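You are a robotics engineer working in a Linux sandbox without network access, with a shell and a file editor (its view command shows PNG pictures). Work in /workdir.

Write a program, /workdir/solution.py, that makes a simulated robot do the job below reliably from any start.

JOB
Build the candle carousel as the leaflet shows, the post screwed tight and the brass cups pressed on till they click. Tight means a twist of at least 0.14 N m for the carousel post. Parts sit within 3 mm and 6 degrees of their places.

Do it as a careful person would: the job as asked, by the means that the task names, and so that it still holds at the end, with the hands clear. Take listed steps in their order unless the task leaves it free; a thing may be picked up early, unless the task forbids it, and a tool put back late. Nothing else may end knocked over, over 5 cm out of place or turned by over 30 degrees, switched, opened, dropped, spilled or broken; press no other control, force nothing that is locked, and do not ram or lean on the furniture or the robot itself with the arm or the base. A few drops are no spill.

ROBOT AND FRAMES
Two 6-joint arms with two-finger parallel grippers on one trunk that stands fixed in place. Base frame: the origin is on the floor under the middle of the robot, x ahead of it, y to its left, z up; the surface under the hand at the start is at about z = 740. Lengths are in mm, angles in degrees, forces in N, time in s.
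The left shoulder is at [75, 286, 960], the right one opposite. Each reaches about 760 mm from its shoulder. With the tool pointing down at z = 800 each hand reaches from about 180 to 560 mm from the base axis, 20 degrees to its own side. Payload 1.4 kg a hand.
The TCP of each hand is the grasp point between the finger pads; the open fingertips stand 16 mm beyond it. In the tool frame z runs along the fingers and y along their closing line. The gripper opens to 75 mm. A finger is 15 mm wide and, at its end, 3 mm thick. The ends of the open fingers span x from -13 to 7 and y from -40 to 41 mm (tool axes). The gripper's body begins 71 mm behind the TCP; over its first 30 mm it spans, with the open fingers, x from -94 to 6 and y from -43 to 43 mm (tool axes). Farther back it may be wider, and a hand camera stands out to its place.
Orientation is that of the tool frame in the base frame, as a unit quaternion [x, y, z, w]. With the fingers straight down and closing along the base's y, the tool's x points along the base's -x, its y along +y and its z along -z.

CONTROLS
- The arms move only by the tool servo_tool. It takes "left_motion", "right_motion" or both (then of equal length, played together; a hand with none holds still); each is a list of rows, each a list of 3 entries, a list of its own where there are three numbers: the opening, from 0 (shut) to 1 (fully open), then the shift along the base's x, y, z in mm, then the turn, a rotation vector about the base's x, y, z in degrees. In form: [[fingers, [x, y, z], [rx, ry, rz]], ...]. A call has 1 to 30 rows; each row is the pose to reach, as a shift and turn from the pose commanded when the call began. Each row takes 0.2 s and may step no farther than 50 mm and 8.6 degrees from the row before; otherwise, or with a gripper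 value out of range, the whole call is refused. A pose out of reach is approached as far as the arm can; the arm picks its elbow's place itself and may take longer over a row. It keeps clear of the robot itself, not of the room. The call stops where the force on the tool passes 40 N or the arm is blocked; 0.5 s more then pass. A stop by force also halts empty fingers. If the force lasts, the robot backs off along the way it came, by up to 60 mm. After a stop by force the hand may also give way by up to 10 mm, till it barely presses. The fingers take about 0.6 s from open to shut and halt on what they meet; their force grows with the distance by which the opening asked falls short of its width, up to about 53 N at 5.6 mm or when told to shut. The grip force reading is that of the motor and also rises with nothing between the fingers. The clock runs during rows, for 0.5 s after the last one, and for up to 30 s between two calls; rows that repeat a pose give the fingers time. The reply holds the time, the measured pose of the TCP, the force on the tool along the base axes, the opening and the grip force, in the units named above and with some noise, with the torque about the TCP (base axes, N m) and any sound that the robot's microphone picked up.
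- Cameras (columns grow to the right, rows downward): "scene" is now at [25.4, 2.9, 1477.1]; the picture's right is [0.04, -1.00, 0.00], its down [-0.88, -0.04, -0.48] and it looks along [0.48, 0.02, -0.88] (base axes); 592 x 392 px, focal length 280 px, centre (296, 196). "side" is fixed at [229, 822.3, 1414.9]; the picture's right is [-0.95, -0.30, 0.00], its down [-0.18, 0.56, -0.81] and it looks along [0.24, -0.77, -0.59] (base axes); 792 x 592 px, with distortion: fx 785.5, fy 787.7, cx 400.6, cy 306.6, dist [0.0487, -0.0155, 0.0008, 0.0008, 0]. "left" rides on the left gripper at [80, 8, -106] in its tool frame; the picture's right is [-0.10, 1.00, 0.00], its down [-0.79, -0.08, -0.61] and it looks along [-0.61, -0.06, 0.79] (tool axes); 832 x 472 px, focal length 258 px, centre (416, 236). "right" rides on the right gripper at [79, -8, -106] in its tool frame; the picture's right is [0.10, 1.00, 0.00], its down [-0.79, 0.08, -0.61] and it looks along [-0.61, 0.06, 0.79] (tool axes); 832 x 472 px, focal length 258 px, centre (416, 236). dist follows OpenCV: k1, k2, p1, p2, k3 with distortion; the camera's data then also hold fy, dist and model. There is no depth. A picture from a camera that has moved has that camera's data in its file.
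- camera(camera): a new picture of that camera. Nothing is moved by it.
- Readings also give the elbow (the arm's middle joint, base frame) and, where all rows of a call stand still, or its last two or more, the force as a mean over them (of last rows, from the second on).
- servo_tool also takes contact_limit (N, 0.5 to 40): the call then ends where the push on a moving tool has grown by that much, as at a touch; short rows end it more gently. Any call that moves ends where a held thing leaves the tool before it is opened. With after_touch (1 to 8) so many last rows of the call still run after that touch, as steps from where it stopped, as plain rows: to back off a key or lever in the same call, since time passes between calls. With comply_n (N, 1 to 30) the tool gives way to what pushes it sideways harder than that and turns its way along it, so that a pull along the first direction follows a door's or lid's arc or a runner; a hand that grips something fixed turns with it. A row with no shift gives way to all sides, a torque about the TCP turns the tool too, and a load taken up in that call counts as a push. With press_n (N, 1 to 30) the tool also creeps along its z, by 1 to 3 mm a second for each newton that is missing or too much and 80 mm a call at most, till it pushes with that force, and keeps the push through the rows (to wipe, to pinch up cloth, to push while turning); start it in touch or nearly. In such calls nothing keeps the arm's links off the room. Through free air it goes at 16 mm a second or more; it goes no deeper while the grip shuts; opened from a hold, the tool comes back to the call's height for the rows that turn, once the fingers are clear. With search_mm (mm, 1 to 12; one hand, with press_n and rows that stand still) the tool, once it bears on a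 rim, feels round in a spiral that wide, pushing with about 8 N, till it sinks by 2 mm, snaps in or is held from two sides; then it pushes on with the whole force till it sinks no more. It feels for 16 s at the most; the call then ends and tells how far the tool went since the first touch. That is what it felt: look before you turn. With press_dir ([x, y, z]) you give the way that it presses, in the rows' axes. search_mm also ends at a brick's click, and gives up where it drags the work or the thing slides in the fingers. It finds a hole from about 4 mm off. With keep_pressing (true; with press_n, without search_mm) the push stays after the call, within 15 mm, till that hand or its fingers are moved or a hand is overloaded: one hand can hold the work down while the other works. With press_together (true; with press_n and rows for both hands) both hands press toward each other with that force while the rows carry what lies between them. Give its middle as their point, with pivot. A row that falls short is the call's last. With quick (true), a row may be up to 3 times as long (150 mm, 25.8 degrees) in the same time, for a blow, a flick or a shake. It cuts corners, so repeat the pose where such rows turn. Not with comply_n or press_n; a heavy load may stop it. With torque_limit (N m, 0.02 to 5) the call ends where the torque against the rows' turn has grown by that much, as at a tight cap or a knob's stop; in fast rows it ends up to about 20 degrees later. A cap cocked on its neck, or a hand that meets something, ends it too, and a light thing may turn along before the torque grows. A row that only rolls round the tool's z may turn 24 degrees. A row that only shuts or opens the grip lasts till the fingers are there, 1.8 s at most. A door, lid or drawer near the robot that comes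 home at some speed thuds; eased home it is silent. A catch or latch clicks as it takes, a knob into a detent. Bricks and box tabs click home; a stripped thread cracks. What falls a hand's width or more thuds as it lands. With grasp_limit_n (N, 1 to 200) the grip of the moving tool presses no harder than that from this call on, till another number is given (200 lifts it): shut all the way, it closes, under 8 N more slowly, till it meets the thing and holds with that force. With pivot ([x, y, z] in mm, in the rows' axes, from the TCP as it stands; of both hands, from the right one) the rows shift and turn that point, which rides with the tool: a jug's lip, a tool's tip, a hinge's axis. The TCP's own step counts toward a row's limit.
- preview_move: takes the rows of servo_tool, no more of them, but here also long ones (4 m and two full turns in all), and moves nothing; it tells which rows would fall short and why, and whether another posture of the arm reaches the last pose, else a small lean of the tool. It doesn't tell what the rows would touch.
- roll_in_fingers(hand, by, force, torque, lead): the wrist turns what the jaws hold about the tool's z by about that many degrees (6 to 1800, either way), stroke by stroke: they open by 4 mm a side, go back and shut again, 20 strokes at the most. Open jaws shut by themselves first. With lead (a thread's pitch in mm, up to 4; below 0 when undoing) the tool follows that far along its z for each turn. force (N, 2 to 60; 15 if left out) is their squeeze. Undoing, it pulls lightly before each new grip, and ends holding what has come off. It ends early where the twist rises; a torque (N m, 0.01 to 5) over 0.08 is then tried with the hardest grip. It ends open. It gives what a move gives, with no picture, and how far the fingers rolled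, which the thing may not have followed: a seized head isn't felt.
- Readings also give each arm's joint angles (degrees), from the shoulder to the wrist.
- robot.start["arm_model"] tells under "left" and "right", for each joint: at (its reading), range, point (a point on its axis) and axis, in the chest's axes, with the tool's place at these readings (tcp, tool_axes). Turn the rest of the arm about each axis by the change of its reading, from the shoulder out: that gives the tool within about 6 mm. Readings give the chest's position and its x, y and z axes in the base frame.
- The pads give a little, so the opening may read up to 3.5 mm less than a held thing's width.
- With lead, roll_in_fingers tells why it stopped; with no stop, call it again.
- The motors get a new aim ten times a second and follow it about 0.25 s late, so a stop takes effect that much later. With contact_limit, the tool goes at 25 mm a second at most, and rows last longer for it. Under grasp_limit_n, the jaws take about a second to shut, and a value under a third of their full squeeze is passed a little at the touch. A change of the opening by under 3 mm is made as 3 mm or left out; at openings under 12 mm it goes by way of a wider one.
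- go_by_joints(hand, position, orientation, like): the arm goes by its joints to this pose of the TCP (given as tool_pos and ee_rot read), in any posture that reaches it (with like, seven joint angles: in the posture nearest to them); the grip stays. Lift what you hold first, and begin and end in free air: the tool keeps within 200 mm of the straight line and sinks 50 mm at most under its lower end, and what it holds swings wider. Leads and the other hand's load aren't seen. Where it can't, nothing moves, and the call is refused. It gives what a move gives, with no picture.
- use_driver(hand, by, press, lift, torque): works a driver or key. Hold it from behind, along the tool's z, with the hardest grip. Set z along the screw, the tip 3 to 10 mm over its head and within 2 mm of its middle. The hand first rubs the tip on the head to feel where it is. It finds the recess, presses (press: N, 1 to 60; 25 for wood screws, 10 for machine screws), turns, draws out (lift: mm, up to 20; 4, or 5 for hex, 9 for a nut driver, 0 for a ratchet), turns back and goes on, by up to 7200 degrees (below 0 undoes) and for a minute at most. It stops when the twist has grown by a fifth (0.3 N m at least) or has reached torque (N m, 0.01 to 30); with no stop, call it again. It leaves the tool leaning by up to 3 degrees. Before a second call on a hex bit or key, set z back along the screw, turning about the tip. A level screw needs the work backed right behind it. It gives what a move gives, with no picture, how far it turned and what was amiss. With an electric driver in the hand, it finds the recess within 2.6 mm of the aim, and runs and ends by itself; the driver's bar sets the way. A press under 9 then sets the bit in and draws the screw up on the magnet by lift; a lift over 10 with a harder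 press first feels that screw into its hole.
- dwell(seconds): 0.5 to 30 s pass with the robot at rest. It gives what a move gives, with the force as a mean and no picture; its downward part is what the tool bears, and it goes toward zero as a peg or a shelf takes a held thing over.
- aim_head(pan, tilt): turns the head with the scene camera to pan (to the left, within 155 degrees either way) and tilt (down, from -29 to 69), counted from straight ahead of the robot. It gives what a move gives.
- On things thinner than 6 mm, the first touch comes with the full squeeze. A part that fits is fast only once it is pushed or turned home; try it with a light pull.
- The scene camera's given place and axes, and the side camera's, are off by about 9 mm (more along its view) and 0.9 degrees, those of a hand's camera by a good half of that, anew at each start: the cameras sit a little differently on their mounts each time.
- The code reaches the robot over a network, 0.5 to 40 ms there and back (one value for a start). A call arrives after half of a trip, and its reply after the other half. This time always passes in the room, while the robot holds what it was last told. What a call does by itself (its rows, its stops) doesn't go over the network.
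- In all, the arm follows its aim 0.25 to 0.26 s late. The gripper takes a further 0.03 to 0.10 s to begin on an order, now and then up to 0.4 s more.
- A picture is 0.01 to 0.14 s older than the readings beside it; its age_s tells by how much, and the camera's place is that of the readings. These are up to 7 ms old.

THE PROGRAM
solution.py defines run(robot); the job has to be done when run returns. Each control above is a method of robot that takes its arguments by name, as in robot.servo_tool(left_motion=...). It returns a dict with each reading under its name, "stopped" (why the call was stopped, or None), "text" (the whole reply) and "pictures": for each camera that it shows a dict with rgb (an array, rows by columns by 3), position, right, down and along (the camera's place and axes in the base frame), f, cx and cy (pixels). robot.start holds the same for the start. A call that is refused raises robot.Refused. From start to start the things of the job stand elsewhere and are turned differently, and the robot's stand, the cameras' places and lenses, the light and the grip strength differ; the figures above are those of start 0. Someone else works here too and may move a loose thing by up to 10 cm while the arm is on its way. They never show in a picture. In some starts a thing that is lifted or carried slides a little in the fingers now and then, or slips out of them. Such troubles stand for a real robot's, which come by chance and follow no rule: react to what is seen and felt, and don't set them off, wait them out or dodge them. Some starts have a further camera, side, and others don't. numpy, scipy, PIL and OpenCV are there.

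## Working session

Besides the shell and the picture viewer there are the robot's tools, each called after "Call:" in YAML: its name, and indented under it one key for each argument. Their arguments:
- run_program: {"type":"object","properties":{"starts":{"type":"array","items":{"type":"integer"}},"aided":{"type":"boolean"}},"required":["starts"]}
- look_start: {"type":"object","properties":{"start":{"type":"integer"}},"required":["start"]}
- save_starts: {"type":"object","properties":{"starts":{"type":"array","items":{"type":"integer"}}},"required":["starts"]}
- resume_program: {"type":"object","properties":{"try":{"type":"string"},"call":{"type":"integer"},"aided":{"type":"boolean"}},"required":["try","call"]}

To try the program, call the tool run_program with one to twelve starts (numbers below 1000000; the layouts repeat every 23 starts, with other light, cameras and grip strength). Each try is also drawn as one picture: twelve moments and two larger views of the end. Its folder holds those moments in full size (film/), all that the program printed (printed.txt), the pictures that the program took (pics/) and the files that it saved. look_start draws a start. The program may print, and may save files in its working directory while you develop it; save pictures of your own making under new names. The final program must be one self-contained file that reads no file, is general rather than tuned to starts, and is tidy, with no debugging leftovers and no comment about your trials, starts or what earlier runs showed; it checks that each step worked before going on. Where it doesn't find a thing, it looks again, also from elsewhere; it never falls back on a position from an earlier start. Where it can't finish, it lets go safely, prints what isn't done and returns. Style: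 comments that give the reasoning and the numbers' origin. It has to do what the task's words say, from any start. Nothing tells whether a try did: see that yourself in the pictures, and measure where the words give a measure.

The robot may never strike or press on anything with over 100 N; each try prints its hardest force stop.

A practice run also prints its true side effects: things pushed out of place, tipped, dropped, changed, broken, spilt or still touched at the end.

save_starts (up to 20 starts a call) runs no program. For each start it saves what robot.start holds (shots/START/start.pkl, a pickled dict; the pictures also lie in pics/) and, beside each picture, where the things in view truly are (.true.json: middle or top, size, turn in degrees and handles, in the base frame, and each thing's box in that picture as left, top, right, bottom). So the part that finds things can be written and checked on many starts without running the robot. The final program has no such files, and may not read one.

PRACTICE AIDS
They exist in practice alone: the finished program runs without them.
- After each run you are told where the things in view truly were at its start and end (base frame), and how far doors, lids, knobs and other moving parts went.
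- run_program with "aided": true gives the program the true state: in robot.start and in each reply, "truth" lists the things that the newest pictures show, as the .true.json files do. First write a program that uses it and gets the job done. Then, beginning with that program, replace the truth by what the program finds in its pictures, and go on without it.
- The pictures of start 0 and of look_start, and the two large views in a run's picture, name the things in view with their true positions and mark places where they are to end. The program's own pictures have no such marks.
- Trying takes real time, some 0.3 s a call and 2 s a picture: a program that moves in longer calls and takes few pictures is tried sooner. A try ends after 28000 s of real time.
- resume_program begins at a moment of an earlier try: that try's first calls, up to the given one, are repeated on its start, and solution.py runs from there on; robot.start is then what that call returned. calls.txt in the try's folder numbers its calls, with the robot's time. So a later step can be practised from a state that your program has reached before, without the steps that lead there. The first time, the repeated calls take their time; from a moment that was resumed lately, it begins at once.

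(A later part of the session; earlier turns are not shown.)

```bash
cd /workdir && cat src/c_vision.py src/f_parts.py
```

```text
# ---------------------------------------------------------------------------------------------
# Pictures
# ---------------------------------------------------------------------------------------------

TABLE_RGB = np.float32([95, 122, 150])  # every picture is balanced so that the table has this


def sample(image, uv):
    uv = np.asarray(uv, np.float32)
    return cv2.remap(image, uv[..., 0], uv[..., 1], cv2.INTER_LINEAR,
                     borderMode=cv2.BORDER_REPLICATE)


class Shot:
    """A hand camera's picture, with the true pose of the camera as far as it is known."""

    def __init__(self, picture, eye):
        self.raw, self.eye = picture["rgb"], eye
        self.f = picture["f"]
        self.centre = np.array([picture["cx"], picture["cy"]]) - 0.5
        self.hidden = np.zeros(self.raw.shape[:2], np.uint8)  # 1 where the gripper is
        self.maps = {}

    @cached_property
    def gain(self):
        some = self.raw[::4, ::4].reshape(-1, 3).astype(np.float32)
        blue = some[(some[:, 2] > 1.35 * some[:, 0]) & (some[:, 2] > 1.1 * some[:, 1])
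                    & (some[:, 2] > 80)]
        return TABLE_RGB / np.median(blue, axis=0) if len(blue) > 300 else np.float32(1)

    @cached_property
    def logs(self):
        """log(R/G), log(G/B), which shade hardly changes, and the log of the brightness."""
        r, g, b = cv2.split(np.log(cv2.GaussianBlur(self.raw * self.gain, (0, 0), 0.6) + 4))
        return np.float16([r - g, g - b, np.maximum(np.maximum(r, g), b) - np.log(154)])

    def colour(self, name, uv=None):
        """How well each pixel, or each of the points uv, has a material's colour: 0 to 1."""
        if name not in self.maps:  # kept as bytes, since a survey holds two dozen pictures
            self.maps[name] = np.uint8(255 * COLOURS[name](*np.float32(self.logs)) + 0.5)
        return (self.maps[name] if uv is None else sample(self.maps[name], uv)) / np.float32(255)

    def project(self, points):
        p = (np.asarray(points, float) - self.eye[:3, 3]) @ self.eye[:3, :3]
        return p[..., :2] / np.maximum(p[..., 2:], 1.0) * self.f + self.centre

    def sees(self, uv):
        rows, columns = self.hidden.shape
        inside = (uv > 3).all(-1) & (uv[..., 0] < columns - 4) & (uv[..., 1] < rows - 4)
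        return inside & (sample(self.hidden, uv[None])[0] == 0)

    def flat(self, image, height, origin, size, cell):
        """The picture laid onto a level plane; the result's rows run along x."""
        grid = np.array([[0, cell, origin[0]], [cell, 0, origin[1]], [0, 0, height], [0, 0, 1]])
        lens = np.array([[self.f, 0, self.centre[0]], [0, self.f, self.centre[1]], [0, 0, 1]])
        to_picture = lens @ inv(self.eye)[:3] @ grid
        flat = cv2.warpPerspective(np.asarray(image, np.float32), to_picture, (size[1], size[0]),
                                   flags=cv2.INTER_LINEAR | cv2.WARP_INVERSE_MAP)
        depth = (to_picture[2, 0] * np.arange(size[1]) + to_picture[2, 2]
                 + to_picture[2, 1] * np.arange(size[0])[:, None])
        flat[depth < 20] = 0
        return flat

    def hulls(self, shape, pose):
        return [cv2.convexHull(self.project(apply(pose, piece)).astype(np.float32))[:, 0]
                for piece in shape.pieces]

    def mask(self, shape, pose, grow=0):
        mask = np.zeros(self.hidden.shape, np.uint8)
        for hull in self.hulls(shape, pose):
            cv2.fillConvexPoly(mask, np.int32(np.clip(hull, -3000, 3000) * 8), 1, shift=3)
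        return cv2.dilate(mask, np.ones((2 * grow + 1,) * 2, np.uint8)) if grow else mask


def hue(u, v):
    return np.degrees(np.arctan2(u, v))


# u = log(R/G), v = log(G/B), w = log brightness, as Shot.logs gives them. Typical (u, v), read
# off balanced pictures: table (-.25, -.21), base (.37, .28), post (.27, .40), vane (.11, .30),
# brass (.2, 1), red (1, 0), tree (-.6, .4), fingers and paper (0, 0).
COLOURS = {
    "table": lambda u, v, w: ramp(-u - v, 0.1, 0.3) * ramp(-v, 0.0, 0.1),
    "green": lambda u, v, w: ramp(np.minimum(-u, v + 0.1), 0.08, 0.25),
    "red": lambda u, v, w: ramp(u - 1.2 * np.maximum(v, 0), 0.28, 0.5),
    "brown": lambda u, v, w: (ramp(u + v, 0.1, 0.35) * ramp(hue(u, v), 36, 44)
                              * ramp(hue(u, v), 85, 72)),
    "beech": lambda u, v, w: (ramp(u + v, 0.3, 0.48) * ramp(hue(u, v), 45, 39)
                              * ramp(hue(u, v), 20, 27) * ramp(v, 0.85, 0.65)),
    "birch": lambda u, v, w: (ramp(u + v, 0.12, 0.24) * ramp(hue(u, v), 38, 30)
                              * ramp(hue(u, v), -10, 5) * ramp(v, 0.7, 0.55)),
    "brass": lambda u, v, w: ramp(v - 0.8 * np.abs(u) + 0.18 * ramp(w, -0.5, -0.7), 0.25, 0.45),
    "dark": lambda u, v, w: ramp(w, -0.35, -0.7) * ramp(np.hypot(u, v), 0.26, 0.14),
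    "metal": lambda u, v, w: ramp(w, -0.7, -0.35) * ramp(np.hypot(u, v), 0.26, 0.14),
    "shade": lambda u, v, w: ramp(w, 0.5, -3.0),
    # When edges are sought, some other colours count half: a tree is nearly black in the hand's
    # shadow, and the hub's glow reddens a vane.
    "green edge": lambda u, v, w: np.maximum(COLOURS["green"](u, v, w), ramp(w, -1.0, -1.7) / 2),
    "birch edge": lambda u, v, w: (COLOURS["birch"](u, v, w) + ramp(u + v, 0.12, 0.24)
                                   * ramp(hue(u, v), 68, 58) * ramp(hue(u, v), -10, 5)) / 2,
}
SHADE_CONTRAST = 5.6  # makes a hole of half the brightness count as a full change of colour


def silhouette(shot, shape, pose, spacing=2.5):
    """Points on the outline of a union of convex pieces, and its outward normals there."""
    rings = []
    for piece in shape.pieces:
        uv = shot.project(apply(pose, piece))
        order = cv2.convexHull(uv.astype(np.float32), returnPoints=False)[:, 0]
        corners = uv[order]
        sides = np.roll(corners, -1, axis=0) - corners
        rings.append((piece[order], corners, unit(sides[:, ::-1] * [1, -1]), norm(sides)))
    points, normals = [], []
    for own, (piece, corners, outward, lengths) in enumerate(rings):
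        ends = np.r_[0, np.cumsum(lengths)]
        along = np.arange(0.3, ends[-1], max(spacing, ends[-1] / 200))
        k = np.searchsorted(ends, along) - 1
        share = ((along - ends[k]) / lengths[k])[:, None]
        on = piece[k] * (1 - share) + np.roll(piece, -1, axis=0)[k] * share
        beside = shot.project(apply(pose, on)) + 0.8 * outward[k]
        free = np.ones(len(k), bool)
        for other, (_, corners2, outward2, _) in enumerate(rings):
            if other != own:
                free &= (beside @ outward2.T - (corners2 * outward2).sum(1)).max(1) > 0
        points.append(on[free])
        normals.append(outward[k][free])
    return np.vstack(points), np.vstack(normals)


def mouth_edges(shot, shape, pose):
    """Points round the mouths of holes that face the camera, with normals out of the hole."""
    points, outward = shape.mouths
    world = apply(pose, points)
    facing = unit(shot.eye[:3, 3] - world) @ pose[:3, 2] > 0.25
    along = shot.project(apply(pose, points + 0.1 * np.cross(Z, outward))) - shot.project(world)
    return points[facing], unit(along[:, ::-1] * [-1, 1])[facing]


def seek(shot, uv, normals, colour, reach):
    """Along each normal, the place where a colour ends: offsets in pixels, and weights.

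    The colour map only picks the edge. Its exact place is where the picture itself changes
    fastest, which does not depend on thresholds.
    """
    steps = np.arange(-reach - 3, reach + 3.1, 0.5)
    lines = uv[:, None] + steps[:, None] * normals[:, None]
    beside = 0.8 * normals[:, None, ::-1] * [1, -1]
    strips = [lines - beside, lines, lines + beside]
    rgb = np.mean([sample(shot.raw, strip) for strip in strips], axis=0) * shot.gain
    amount = np.mean([shot.colour(colour, strip) for strip in strips], axis=0)
    amount *= SHADE_CONTRAST if colour == "shade" else 1
    change = norm(ndimage.gaussian_filter1d(rgb, 1.3, axis=1, order=1)) * 2
    fall = ndimage.correlate1d(amount, np.array([1, 1, 1, 1, .5, 0, -.5, -1, -1, -1, -1]) / 4.5,
                               axis=1)
    peak = (change >= np.roll(change, 1, 1)) & (change > np.roll(change, -1, 1))
    merit = (np.clip(fall, 0, 1) * change / (change + 12) * peak * (np.abs(steps) <= reach)
             * np.exp(-0.5 * (steps / reach) ** 2))
    k, rows = np.clip(merit.argmax(1), 1, len(steps) - 2), np.arange(len(uv))
    before, at, after = change[rows, k - 1], change[rows, k], change[rows, k + 1]
    offset = steps[k] + 0.25 * (before - after) / np.minimum(before - 2 * at + after, -1e-6)
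    weight = ramp(fall[rows, k], 0.1, 0.4) * ramp(at, 2.5, 10) * (merit[rows, k] > 0)
    return np.where(weight > 0, offset, 0), weight


def find_edges(shot, shape, pose, reach, covered=None):
    """A shape's edges in a picture: (points on the shape, normals, pixels found, weights)."""
    if isinstance(shape, Group):
        covered = np.zeros(shot.hidden.shape, np.uint8) if covered is None else covered.copy()
        found = []
        for member, at in sorted(shape.others, key=lambda other: norm(
                apply(pose @ other[1], other[0].middle) - shot.eye[:3, 3])):
            points, *rest = find_edges(shot, member, pose @ at, reach, covered)
            found.append((apply(at, points), *rest))
            covered |= shot.mask(member, pose @ at, 1)
        found.append(find_edges(shot, shape.first, pose, reach, covered))
        return [np.concatenate(column) for column in zip(*found)]
    edge = shape.colour + " edge"
    sets = [(*silhouette(shot, shape, pose), edge if edge in COLOURS else shape.colour)]
    if shape.mouths is not None:
        sets.append((*mouth_edges(shot, shape, pose), "shade"))
    found = [(np.zeros((0, 3)), np.zeros((0, 2)), np.zeros((0, 2)), np.zeros(0))]
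    for points, normals, colour in sets:
        if not len(points):
            continue
        uv = shot.project(apply(pose, points))
        seen = shot.sees(uv) & (points[:, 2] > shape.above) & (points[:, 0] < shape.within)
        if covered is not None:
            seen &= sample(covered, uv[None])[0] == 0
        if seen.any():
            offset, weight = seek(shot, uv[seen], normals[seen], colour, reach)
            found.append((points[seen], normals[seen],
                          uv[seen] + offset[:, None] * normals[seen], weight))
    return [np.concatenate(column) for column in zip(*found)]


def edge_equations(shot, pose, edges, about):
    """How far the edges miss (pixels), and how a twist of the shape about a point changes it."""
    points, normals, pixels, _ = edges
    world = apply(pose, points)
    p = (world - shot.eye[:3, 3]) @ shot.eye[:3, :3]
    slope = np.c_[normals, -(normals * p[:, :2]).sum(1) / p[:, 2]] * shot.f / p[:, 2:]
    slope = slope @ shot.eye[:3, :3].T
    miss = ((shot.project(world) - pixels) * normals).sum(1)
    return miss, np.c_[slope, np.radians(np.cross(world - about, slope))]


EDGE_NOISE = 0.7  # pixels; twice the scatter of one point, since neighbours err alike


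class Fit:
    """A shape's pose in one or more pictures, found by pulling its edges onto theirs.

    `spread` tells how far the pose may be from `prior` (one sigma: three shifts of the shape's
    middle and three turns, along `axes`). `share` is the part of the edges in view that lie
    where they should, which tells whether the thing is there at all.
    """

    def __init__(self, shots, shape, prior, spread, reaches=(8, 5, 3, 2, 2), start=None,
                 axes=np.eye(3), covered=None):
        stiffness = np.kron(np.eye(2), axes[:3, :3]) / np.asarray(spread, float)
        stiffness = stiffness @ stiffness.T
        covered = covered or [None] * len(shots)
        pose = prior if start is None else start
        for reach in reaches:
            self.edges = [find_edges(s, shape, pose, reach, c) for s, c in zip(shots, covered)]
            strength = np.concatenate([e[3] for e in self.edges])
            for width in (reach / 2, reach / 3, reach / 4):
                about = apply(pose, shape.middle)
                miss, slope = map(np.concatenate, zip(*(
                    edge_equations(s, pose, e, about) for s, e in zip(shots, self.edges))))
                weight = strength / (1 + (miss / width) ** 2) ** 2 / EDGE_NOISE ** 2
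                self.information = slope.T * weight @ slope
                step = np.linalg.solve(
                    self.information + stiffness,
                    stiffness @ gap(prior, pose, shape.middle) - slope.T @ (weight * miss))
                pose = twist(step, about) @ pose
        self.pose = pose
        self.count = len(miss)
        self.share = ((np.abs(miss) < 1.1) & (strength > 0.2)).sum() / max(len(miss), 20)
        self.doubt = np.sqrt(np.diag(inv(self.information + stiffness)))


def best_turn(shots, shape, pose, period):
    """The pose turned about its own axis so that its holes lie on the darkest places."""
    points, outward = shape.mouths

    def darkness(turned):
        total = 0.0
        for shot in shots:
            inner, outer = (shot.project(apply(turned, points + k * outward)) for k in (-2.5, 3))
            contrast = np.diff(shot.colour("shade", np.array([outer, inner])), axis=0)[0]
            total += np.clip(SHADE_CONTRAST * contrast, -1, 1) @ (shot.sees(inner) & shot.sees(outer))
        return total

    return max((pose @ turn(a * Z) for a in np.arange(-period / 2, period / 2, 2)), key=darkness)


# ---------------------------------------------------------------------------------------------
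# The kinds of parts, and finding them
# ---------------------------------------------------------------------------------------------

def leaning(angle):
    """Which way is up, in a round part's frame, when its axis leans by this much."""
    return apply(turn(angle * Y), Z)


class Kind:
    """`rests` are the ways a part can lie: which way is up in its frame, and the heights of
    its lowest point above the table (on a rack or on the base it is not 0). They are the faces
    of the part's hull that have its centre of mass above them. A part that is let go leaning by
    `rocks` rights itself; that is half the angle at which it would fall over."""

    def __init__(self, name, shape, count, rocks, rests):
        self.name, self.shape, self.count = name, shape, count
        self.rocks, self.rests = rocks, rests
        self.round = shape is not VANE
        self.usual = 1 if self.round else 3  # how many of the rests occur without a fall

    def showing(self, pose):
        """The shape of a loose part, without what is hidden in the candles' rack."""
        in_rack = self.shape is CANDLE and tilt(pose) < 10 and 2.5 < pose[2, 3] - TABLE < 13
        return self.shape.sunk(14) if in_rack else self.shape

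    def resting(self, up, yaw=0.0, place=(0, 0), height=0.0):
        """The pose in which the part rests with its middle over a place."""
        up = unit(np.array(up, float))
        pose = turn(yaw * Z) @ turn(swing(up, Z) if up[2] > -0.999 else 180 * X)
        return shift([*(place - apply(pose, self.shape.middle)[:2]),
                      TABLE + height - apply(pose, self.shape.corners)[:, 2].min()]) @ pose


ON_SIDE, BLADE_FLAT = (0.106, -0.982, 0.159), (-0.16, -0.54, 0.83)  # the usual rests of a vane
UPSIDE_DOWN = (0, 0.2, -0.98)
# Attitudes from which a vane that is let go tips into the first two, by its centre of mass.
TIPS_ON_SIDE, TIPS_FLAT = (0.14, -0.93, -0.34), (-0.13, -0.62, 0.77)
NEARLY_UPRIGHT = (-0.14, -0.17, 0.97)
KINDS = {kind.name: kind for kind in (
    Kind("post", POST, 1, 7, [(Z, [0]), (leaning(92), [0, 20])]),
    Kind("tree", TREE, 4, 10, [(Z, [0, 20]), (leaning(100), [0, 20])]),
    Kind("cup", CUP, 4, 25, [(Z, [0, 20]), (leaning(90), [0, 20]), (-Z, [0, 20])]),
    Kind("candle", CANDLE, 4, 5, [(Z, [0, 6, 20]), (leaning(90), [0, 20])]),
    Kind("hub", HUB, 1, 20, [(Z, [0, 20]), (leaning(90), [0]), (-Z, [0, 20])]),
    Kind("vane", VANE, 6, 0, [(ON_SIDE, [0, 20]), (BLADE_FLAT, [0, 10, 20]), ((-0.05, 0, 1), [11]),
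                              (UPSIDE_DOWN, [0, 20]), ((-0.04, 0.66, -0.75), [0]),
                              ((0.132, 0.991, 0), [0])]))}
LEVELS = np.arange(0, 133, CELL)  # heights above the table; the post's wood ends at 124


def right_way_round(kind, shots, pose):
    """Turns a pose over if the part only looks the same that way up.

    A vane cannot lie rolled by 7 to 22 degrees, but one that is upside down seems to.
    A cup's foot is flat from 5 mm outwards, whereas its top has a bore of radius 7. Between rings
    at 6 and 10 mm the log of the colour differs by under 0.25 on the foot, over 0.45 on the top.
    """
    if kind.shape is VANE and 7 < heading([pose[2, 2], -pose[2, 1]]) < 22:
        middle = apply(pose, VANE.middle)
        return kind.resting(UPSIDE_DOWN, heading(pose[:, 0]), middle[:2],
                            20 * (middle[2] > TABLE + 22))
    votes = 0.0
    for shot, (height, outward) in itertools.product(shots, ((0, -1), (24.4, 1))):
        rings = shot.project(apply(pose, [circle(radius, height) for radius in (6.2, 10)]))
        sight = shot.eye[:3, 3] - apply(pose, height * Z)
        facing = outward * unit(sight) @ pose[:3, 2]
        if kind.shape is CUP and facing > 0.35 and shot.sees(np.vstack(rings)).all():
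            contrast = np.median(norm(np.diff(np.log(sample(shot.raw, rings) + 4.0), axis=0)))
            votes += outward * min(contrast - 0.35, 0.3) * (facing / norm(sight)) ** 2
    return pose if votes >= 0 else pose @ turn(180 * Y, CUP.middle)


class Survey:
    """Several pictures merged into a grid of small cubes over the table.

    For each colour a cube holds the pictures' vote, from 1 (all show that colour there) to -1
    (all show bare table behind it). Any other colour may be something in the way, so it counts
    only a third against.
    """

    def __init__(self, shots):
        self.shots = shots
        names = ["table", "beech", "green", "brass", "red", "birch"]
        sums = np.zeros((len(LEVELS), *GRID, len(names) + 1), np.float32)
        cells = CORNER + CELL * np.moveaxis(np.indices(GRID), 0, -1)
        for shot in shots:
            seen = 1 - shot.hidden
            layers = [shot.colour(name) * seen for name in names] + [np.float32(seen)]
            nearness = np.float32(200**2 / (200**2 + norm(cells - shot.eye[:2, 3]) ** 2))
            for some in (slice(0, 4), slice(4, 7)):  # OpenCV warps four layers at the most
                image = np.dstack(layers[some])
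                for k, level in enumerate(LEVELS):
                    sums[k, ..., some] += (shot.flat(image, TABLE + level, CORNER, GRID, CELL)
                                           * nearness[..., None])
        sums[..., :-1] /= sums[..., -1:] + 0.05
        self.shares = dict(zip(names, np.moveaxis(sums, -1, 0)))

    def votes(self, colour):
        own, table = self.shares[colour], self.shares["table"]
        return own - table - (1 - own - table) / 3

    def showing(self, shape, pose):
        """The pictures that have a shape in view, the best first."""
        core = apply(pose, shape.core)
        merits = [(s.sees(s.project(core)).mean(), norm(s.eye[:3, 3] - core[0])) for s in self.shots]
        return [self.shots[k] for k in np.argsort([far / 1000 - seen for seen, far in merits])
                if merits[k][0] > 0.7]

    def presence(self, shape, pose):
        """The best pictures' vote for a shape's colour inside it, against the table's and the
        base's. Other colours may be something in front, so they don't count."""
        votes = []
        for shot in self.showing(shape, pose)[:5]:
            uv = shot.project(apply(pose, shape.core))[None]
            own = shot.colour(shape.colour, uv)
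            behind = np.maximum(shot.colour("table", uv), shot.colour("brown", uv))
            votes.append((own - behind * (1 - own)).mean())
        return np.mean(votes) if votes else 0.0

    def guesses(self, kind):
        """Resting poses in which a kind's shape covers its colour and little else, best first:
        (score, whether it is a usual rest, pose)."""
        votes = self.votes(kind.shape.colour)
        seeds = np.argwhere(votes[:12].max(0) > 0.25)
        votes = np.pad(votes, ((0, 30), (30, 30), (30, 30)), constant_values=-1)
        strides = np.array([votes.shape[2], 1, votes[0].size])
        anchors = (seeds + 30) @ strides[:2]
        guesses = []
        # End for end a lying part covers much the same cubes, so both ways get their guesses.
        for (rest, (up, heights)), half in itertools.product(enumerate(kind.rests), (0, 180)):
            yaws = [0] if kind.round and abs(up[2]) > 0.99 else range(half, half + 180, 8)
            if half not in yaws:
                continue
            poses = [kind.resting(up, yaw, height=h) for h in heights for yaw in yaws]
            scores = np.zeros((len(poses), len(seeds)))
            for score, pose in zip(scores, poses):
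                for points, sign in ((kind.shape.core, 1), (kind.shape.halo, -1)):
                    cubes = np.rint((apply(pose, points) - TABLE * Z) / CELL).astype(int)
                    cubes = cubes[cubes[:, 2] >= 0]
                    score += sign * votes.ravel()[anchors[:, None] + cubes @ strides].mean(1)
            best, left = scores.argmax(0), scores.max(0)
            for _ in range(kind.count + (14 if rest < kind.usual else 4)):
                if not len(left) or left.max() < (0.25 if rest < kind.usual else 0.5):
                    break
                k = left.argmax()
                guesses.append((left[k], rest < kind.usual,
                                shift([*(CORNER + CELL * seeds[k]), 0]) @ poses[best[k]]))
                left[norm(seeds - seeds[k]) * CELL < 20] = 0
        return sorted(guesses, key=lambda guess: -guess[0] - guess[1])

    def confirm(self, kind, pose):
        """Fits a guess to the pictures that show it best; returns the pose and how well it fits."""
        shots = self.showing(kind.shape, pose)[:5]
        if not shots:
            return pose, 0.0
        lean = 0.3 if kind.round and abs(pose[2, 2]) > 0.99 else 6
        pose = Fit(shots, kind.showing(pose), pose, [4, 4, 0.3, lean, lean, 6], (5, 3, 2)).pose
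        shares = sorted(Fit([shot], kind.showing(pose), pose, [1.5, 1.5, 1.5, 1, 1, 1], (3, 2)).share
                        for shot in shots)
        return right_way_round(kind, self.showing(kind.shape, pose), pose), np.mean(shares[-3:])

    def find(self, kind, base, taken, seats, fallen):
        """The poses of the parts of one kind, the surest first, leaving out those in `taken`.

        A hub, cup or vane looks much the same upside down, but is hardly so unless one has
        `fallen`. A part that has slipped from the fingers may also be in one of the free `seats`.
        True parts fit with a share of 0.7 or more; wax bars and the like reach 0.5.
        """
        def possible(pose):
            return (BASE.distance(apply(inv(base) @ pose, kind.shape.core)) < -4).mean() < 0.1 \
                and not any(overlap(kind, pose, other) for other in taken)

        checked, bonus = [], 0.2 if fallen else 1.0
        in_seats = [(1.5 * self.presence(kind.shape, pose), True, pose) for pose in seats * fallen]
        for score, usual, pose in in_seats + self.guesses(kind):
            rival = max([c[0] for c in checked if overlap(kind, pose, c[2])] + [0])
            if score > 0.25 and rival < score + bonus * usual + 1.9 and possible(pose):
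                pose, share = self.confirm(kind, pose)
                if share > (0.45 if usual else 0.6) and score + 2 * share > 1.8 and possible(pose):
                    checked.append((score + 2 * share + bonus * usual, score + 2 * share, pose))
        found = []
        for _, merit, pose in sorted(checked, key=lambda c: -c[0]):
            if not any(overlap(kind, pose, other) for _, other in found):
                found.append((merit, pose))
        return [pose for _, pose in sorted(found, key=lambda f: -f[0])]


def overlap(kind, pose, other):
    return (kind.shape.distance(apply(inv(other) @ pose, kind.shape.core)) < 4).mean() > 0.25
```

```bash
cd /workdir && cat off.py dev.py ts.py ed.py stub.py build.py; cat vp.py; ls; ls runs* 2>/dev/null | tail -5
```

```text
"development only: offline look at checkpoints"
import dev,main,numpy as np,glob,time
from main import *
def ck(run,k,n):
    j=dev.load(f'/workdir/runs/{int(run):03d}_start{k}/ck_{n}.pkl'); j.__class__=main.Builder; return j
def desc(p):
    up=p[2,:3]; return '(%.0f,%.0f,%.0f) yaw %.0f up %s'%(*p[:3,3],heading(p[:,0]),np.round(up,1))
def plot(j,extra=(),path='v/a.png',scale=1.3):
    "top view: x up, y left"
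    W,H=int(1300*scale),int(640*scale); im=np.full((H,W,3),60,np.uint8); f=lambda p:np.int32(np.c_[(650-np.atleast_2d(p)[:,1])*scale,(780-np.atleast_2d(p)[:,0])*scale])
    if j.bare is not None:
        for q in f(CORNER+CELL*np.argwhere(j.bare)): cv2.circle(im,tuple(q),3,(110,90,70),-1)
    c=j.clutter[j.clutter[:,2].argsort()]
    for p,q in zip(c,f(c)): v=int(min(255,90+(p[2]-740)*1.5)); cv2.circle(im,tuple(q),3,(v,v,v),-1)
    cv2.circle(im,tuple(f(j.base[:3,3])[0]),int(100*scale),(40,70,120),-1)
    col=dict(post=(120,170,220),tree=(0,200,0),cup=(0,220,255),candle=(0,0,255),hub=(60,60,220),vane=(170,230,250))
    def sh(shape,pose,c,t=-1):
        for pc in shape.pieces:
            h=cv2.convexHull(f(apply(pose,pc))); cv2.fillConvexPoly(im,h,c) if t<0 else cv2.polylines(im,[h],True,c,t)
    for p in j.parts: sh(p.shape,p.pose,col[p.kind.name])
    for shape,pose,c in extra: sh(shape,pose,c,1)
    if path: cv2.imwrite(path,im)
    return im
def first(k):
    "the newest first-look checkpoint of a layout"
    f=sorted(g for g in glob.glob(f'/workdir/runs/*_start{k}/ck_50.pkl'))[-1]; j=dev.load(f); j.__class__=main.Builder
    for a in j.arms: a.reading=forward(a.side,view_posture(a,PARKED))
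    return j
"development only: recording, checkpoints, overlays"
import pickle,os,sys,time,numpy as np,cv2,main
np.set_printoptions(precision=1,suppress=True,linewidth=190)
class Rec:
    def __init__(s,robot,n=0): s.r=robot; s.start=robot.start; s.Refused=robot.Refused; s.n=n; s.log=[]; s.shots=[]; s.marks={}
    def __getattr__(s,name):
        if name.startswith('_'): raise AttributeError(name)
        def call(**k):
            r=getattr(s.r,name)(**k); s.n+=1; s.log.append((s.n,name,k,{a:b for a,b in r.items() if a!='pictures'})); return r
        return call
R=None
def install(robot,n=0):
    global R; R=Rec(robot,n); look=main.Arm.look; init=main.Fit.__init__
    def look2(a):
        s=look(a); s.rec=dict(n=R.n,arm=a.name,eye=s.eye,tool=s.tool,width=s.width,f=s.f,centre=s.centre,fits=[],tag=sys._getframe(1).f_code.co_name); R.shots.append(s.rec); return s
    def init2(f,shots,shape,prior,*a,**k):
        init(f,shots,shape,prior,*a,**k)
        if len(shots)==1 and hasattr(shots[0],'rec') and shots[0].rec['tag']!='pictures':
            name=[n for n,v in vars(main).items() if isinstance(v,main.Shape) and v.pieces is getattr(shape,'first',shape).pieces and v.mouths is getattr(shape,'first',shape).mouths]; shots[0].rec['fits'].append(dict(shape=name[0] if name else '?',pose=f.pose,prior=prior,share=f.share,count=f.count,doubt=f.doubt))
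    main.Arm.look=look2; main.Fit.__init__=init2; return R
class P(pickle.Pickler):
    def persistent_id(s,o):
        if isinstance(o,Rec): return ('robot',)
        if R and o is R.Refused: return ('none',)
        if isinstance(o,main.Kind): return ('kind',o.name)
        if isinstance(o,main.Shape): return ('shape',[n for n,v in vars(main).items() if v is o][0])
        if isinstance(o,main.Shot): return ('none',)
class U(pickle.Unpickler):
    def persistent_load(s,p): return R if p[0]=='robot' else main.KINDS[p[1]] if p[0]=='kind' else getattr(main,p[1]) if p[0]=='shape' else None
def mark(job,label=''):
    for a in job.arms: a.reply={k:v for k,v in a.reply.items() if k!='pictures'}
    with open(f'ck_{R.n}.pkl','wb') as f: P(f).dump(job)
    R.marks[R.n]=label
def load(path):
    j=U(open(path,'rb')).load(); j.__dict__.setdefault('last',None); j.__dict__.setdefault('shifted',j.__dict__.get('slid',False)); [a.__dict__.setdefault('adrift',False) for a in j.arms]; [p.seat.__dict__.setdefault('bias',0) for p in j.parts if p.seat]; j.__dict__.setdefault('fallen',set()); j.refused=R.Refused if R else None
    for p in j.parts:
        if len(p.failures)!=2*len(main.GRASPS[p.kind.name]): p.failures=np.zeros(2*len(main.GRASPS[p.kind.name]))
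    c=j.clutter; tall=c[c[:,2]>740+86]; pts=np.vstack([main.apply(p.pose,p.shape.skin) for p in j.parts if p.kind.name in('vane','candle') and not p.seat]+[np.zeros((1,3))])
    bad=tall[main.cKDTree(pts[:,:2]).query(tall[:,:2])[0]<20]
    if len(bad) and int(path.split('runs/')[1][:3])<36: j.clutter=c[~((main.cKDTree(bad[:,:2]).query(c[:,:2])[0]<1)&(c[:,2]>741))]
    return j
def save(): pickle.dump(dict(log=R.log,shots=R.shots,marks=R.marks),open('dev.pkl','wb'))
def begin(robot,cls):
    "a fresh job, or the checkpoint named in /workdir/resume.txt if this is a resumed try"
    if robot.start.get('clock',0)>0 or 'left_tool_pos' not in robot.start:
        def off(line):
            d,n=line.split(); j=load(f'/workdir/runs/{d}/ck_{n}.pkl'); S=robot.start
            if 'left_tool_pos' in S: return sum(main.norm(a.reading[:3,3]-S[a.name+'_tool_pos']) for a in j.arms)
            return min(main.norm((a.reading@a.given_mount)[:3,3]-S['pictures'][a.name]['position']) for a in j.arms if a.name in S['pictures'])
        d,n=min(open('/workdir/resume.txt').read().strip().split('\n'),key=off).split()
        install(robot,int(n)); job=load(f'/workdir/runs/{d}/ck_{n}.pkl'); job.__class__=cls; print('resumed',d,n); return job,True
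    return cls(install(robot)),False
def trace(*a):
    with open('trace.txt','a') as f: print(*a,file=f)
class Stop(Exception): pass
class J(main.Builder):
  def miss(s,leg):
    m=super().miss(leg); t='%.1f,%.1f,%.1f'%tuple(m[:3]); s.tr.append(t+"'"*(sys._getframe(1).f_code.co_name=='observe')); return m
  def slide_in(s,*a):
    s.tr.append('['); r=super().slide_in(*a); s.tr.append(']'); return r
  def due(s):
    n=super().due()
    if os.path.exists('/workdir/only.txt'):
      n=next(iter([k for k in open('/workdir/only.txt').read().split() if len(s.built(k))<main.KINDS[k].count]),None if s.tight else 'tree')
    return n
  def go(s,arm,posture,over=95):
    D=s.__dict__.setdefault('dropped',[]); want=open('/workdir/drop.txt').read().split() if os.path.exists('/workdir/drop.txt') else []
    p=arm.load
    if p and D.count(p.kind.name)<want.count(p.kind.name) and main.norm(arm.tool(posture)[:2,3]-s.base[:2,3])<150 and sys._getframe(2).f_code.co_name=='insert' and not getattr(p,'fell',0):
      p.fell=1; D.append(p.kind.name); path=main.route(arm,posture,s.room(),main.apply(p.held,p.shape.skin[:150]),over)
      k=int(len(path)*np.random.default_rng(R.n+int(s.base[0,3]*10)).uniform(.2,.7)); arm.follow(path[:k]); arm.load=None; arm.opening=arm.width+6; arm.follow(path[k:k+20]); raise main.Trouble('TEST drop of a '+p.kind.name)
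    return super().go(arm,posture,over)
  def press(s,leg,*a):
    n=R.n; r=super().press(leg,*a); s.tr+=['P%d%s%d'%(R.n-n,' ' if r else '! ',leg.arm.force[2])]*(R.n>n); return r
  def check(s,shot,part):
    p=part.pose
    try: return super().check(shot,part)
    finally: f=shot.rec['fits'][-1]; s.tr.append('chk %s %.2f%s'%(main.gap(f['pose'],f['prior'])[2:5],f['share'],'' if part.seat else ' LOOSE'))
  def turn_rotor(s,a):
    h=s.built('hub')[0]; p=h.pose; r=super().turn_rotor(a); s.tr.append('turn %d %s got %.0f'%(a,r,main.gap(h.pose,p)[5])); return r
  def retreat(s):
    if not getattr(s,'skip',0): super().retreat()
  def look_again(s,r):
    if r>int(open('/workdir/cap.txt').read()): mark(s); raise Stop
    if not s.__dict__.pop('skip',0): super().look_again(r)
  def take(s,leg):
    try: r=super().take(leg); s.tr+=[] if r else ['REPLAN']; return r
    finally: s.tr.append('w%.1f'%leg.arm.width)
  def step(s):
    mark(s)
    if os.path.exists('/workdir/stop.txt') and eval(open('/workdir/stop.txt').read()): raise Stop
    s.tr=[]; s.t0=time.time(); n=R.n
    try: super().step()
    except Exception as t: s.tr.append('TROUBLE %s'%t); raise
    finally: trace(n,*s.tr)
  def carry(s,leg):
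    s.tr+=[leg.part.kind.name,leg.arm.name[0],leg.choice%len(main.GRASPS[leg.part.kind.name]),'%s%.1f %.0fs'%('=' if leg.seat else '>',leg.cost,time.time()-s.t0)]; super().carry(leg)
  def screw(s,post):
    b=s.base; super().screw(post); s.tr+=['screw',main.gap(s.base,b)[[0,1,5]]]
  def take_stock(s,shots):
    super().take_stock(shots); trace(R.n,'stock',s.base[:2,3],*['%s%d'%(n[:2],len(s.loose(n))) for n in main.KINDS],[(p.kind.name,round(main.tilt(p.pose))) for p in s.parts if p.kind.round and main.tilt(p.pose)>10])
def go(robot,until=None):
    import traceback
    job,resumed=begin(robot,J)
    try:
        job.skip=resumed; job.build(); mark(job); job.stand_back(); print('built',[len(job.built(k)) for k in main.KINDS])
    except Stop: print('stopped',[len(job.built(k)) for k in main.KINDS])
    except Exception: print(traceback.format_exc()[-700:])
    finally: save()
"development only: short trace: python ts.py RUN START.. ; shows only what is out of the ordinary"
import sys,re
for k in sys.argv[2:]:
    out=[]
    for l in open(f'runs/{int(sys.argv[1]):03d}_start{k}/trace.txt'):
        w=l.split(); tries=l.count('[ ')-('screw' in l or 'chk [ ' in l)*l.count('chk [ ') ; tries=len(re.findall(r' \[ -?\d+\.\d,',l))
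        if w[1] in('stock',): out.append('%s:stock%s'%(w[0],''.join(re.findall(r" [a-z]{2}[1-9]|\(.*?\)",l)))); continue
        if w[1] in('screw','turn','TROUBLE'): out.append(w[0]+':'+re.sub(r'\s+',' ',' '.join(w[1:]))[:60]) if w[1]!='turn' or abs(float(w[2])-float(w[-1]))>15 else 0; continue
        t=re.search('TROUBLE (.*)|LOOSE|REPLAN',l); n=len(re.findall(r"\d,-?\d+\.\d(?: |$|')",l))
        if t or tries>1 or int(w[3])>=(48 if w[1]=='vane' else 19): out.append('%s:%s%s%s%s%s%s'%(w[0],w[1][:2],w[2],w[3],w[4][0],'x%d'%tries if tries>1 else '',' !'+(t.group(1) or t.group(0))[:40] if t else ''))
    print(k,' | '.join(out))
"development only: small editing helpers"
def sub(f,a,b):
    f='/workdir/src/'+f.removesuffix('.py')+'.py'; s=open(f).read(); assert s.count(a)==1,(f,a,s.count(a)); open(f,'w').write(s.replace(a,b))
def between(f,a,b,new):
    f='/workdir/src/'+f.removesuffix('.py')+'.py'; s=open(f).read(); assert s.count(a)==1,(f,a,s.count(a)); i=s.index(a); j=s.index(b,i+1) if b else len(s); open(f,'w').write(s[:i]+new+s[j:])
import sys; sys.path.insert(0,'/workdir')
import dev
def run(robot): dev.go(robot)
import glob,sys
src=''.join(open(f).read() for f in sorted(glob.glob('/workdir/src/*.py')))
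open('/workdir/main.py','w').write(src)
"development only: plays the whole plan offline from a first_look checkpoint"
from off import *
import sys,re
def play(k,run=None,n=50,routes=True):
    j=ck(run,k,n) if run else first(k); j.last=None; out=[]; t0=time.time(); j.tight=True
    for a in j.arms: a.reading=forward(a.side,view_posture(a,PARKED))
    for it in range(70):
        name=j.due()
        if not name: break
        if name=='vane' and j.built('vane'):
            a=j.rotor_turn()
            if a: hub=j.built('hub')[0]; hub.home=hub.home@turn(a*Z); j.set_base(j.base); out.append('T%d'%a)
        try: leg=j.plan(name)
        except Trouble as t: out.append(str(t)); break
        p=leg.part; j.last=p; bad=''
        if routes:
          try:
            arm=leg.arm; arm.opening=leg.grasp.opening; q=j.hover(arm,leg.take,75); route(arm,q,j.room()); keep=arm.reading; bad='a'
            arm.reading=forward(arm.side,arm.solve(shift(30*Z)@leg.take)[0]); held=inv(leg.take)@p.pose
            q=j.hover(arm,leg.put,45); route(arm,q,j.room(p),apply(held,p.shape.skin[:150])); bad=''
          except Trouble: bad='!route'+bad
          arm.reading=forward(arm.side,view_posture(arm,PARKED))
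        out.append('%s%s%d%s%.1f%s'%(name[:2] if name!='vane' else 'v%d'%[q for q in j.parts if q.kind is p.kind].index(p),leg.arm.name[0],leg.choice%len(GRASPS[name]),'=' if leg.seat else '>',leg.cost,bad))
        if leg.seat: p.seat,p.home=leg.seat,leg.seat.home; j.set_base(j.base)
        else: p.pose=leg.rest
        if leg.seat and name=='post':
            p.home=shift(20*Z); w=j.base_place(j.base[:3,3])-j.base[:3,3]; j.set_base(shift(w)@j.base); out+=[] if norm(w)<1 else ['S%d,%d'%tuple(w[:2])]
    print(k,np.int32(j.base[:2,3]),' '.join(o for o in out if not re.match(r'.*=[23]\.\d$',o)),'%.0fs'%(time.time()-t0),flush=True); return j
if __name__=='__main__':
    for a in sys.argv[1:]: play(*a.split(':'))
__pycache__
build.py
cap.txt
col.py
cov.py
cs.py
cz.py
dev.py
dr.py
dz.py
dz2.py
dz3.py
e.py
ed.py
exp1.py
exp2.py
exp3.py
exp4.py
exp5.py
f3.py
f4.py
f5.py
f6.py
f7.py
fallback_043.py
fing.py
fit0.py
fit1.py
fit2.py
fl.py
fm.py
fr.py
geo.py
geo1.py
geo2.py
geo3.py
geo4.py
geo5.py
geo6.py
hv.py
hy.py
hy2.py
jl.py
k1.py
k2.py
kin0.py
lg.py
lg2.py
main.py
mg.py
mon.txt
nr.py
o1.txt
o2.txt
o5.py
off.py
pf.py
pics
pr.py
prof.out
rec.py
resume.txt
rp.py
runs
see.py
shots
sl.py
sl2.py
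solution.py
src
src_036
src_039
src_043
src_044
start0
stub.py
sv.py
t.py
t2.py
t3.py
t4.py
tg.py
tr.sh
trk.py
truth.py
ts.py
u.py
u2.py
u3.py
v
vp.py
vw.py
wk.py
wr.py
044_start43
044_start44
044_start45
044_start61
044_start62
```

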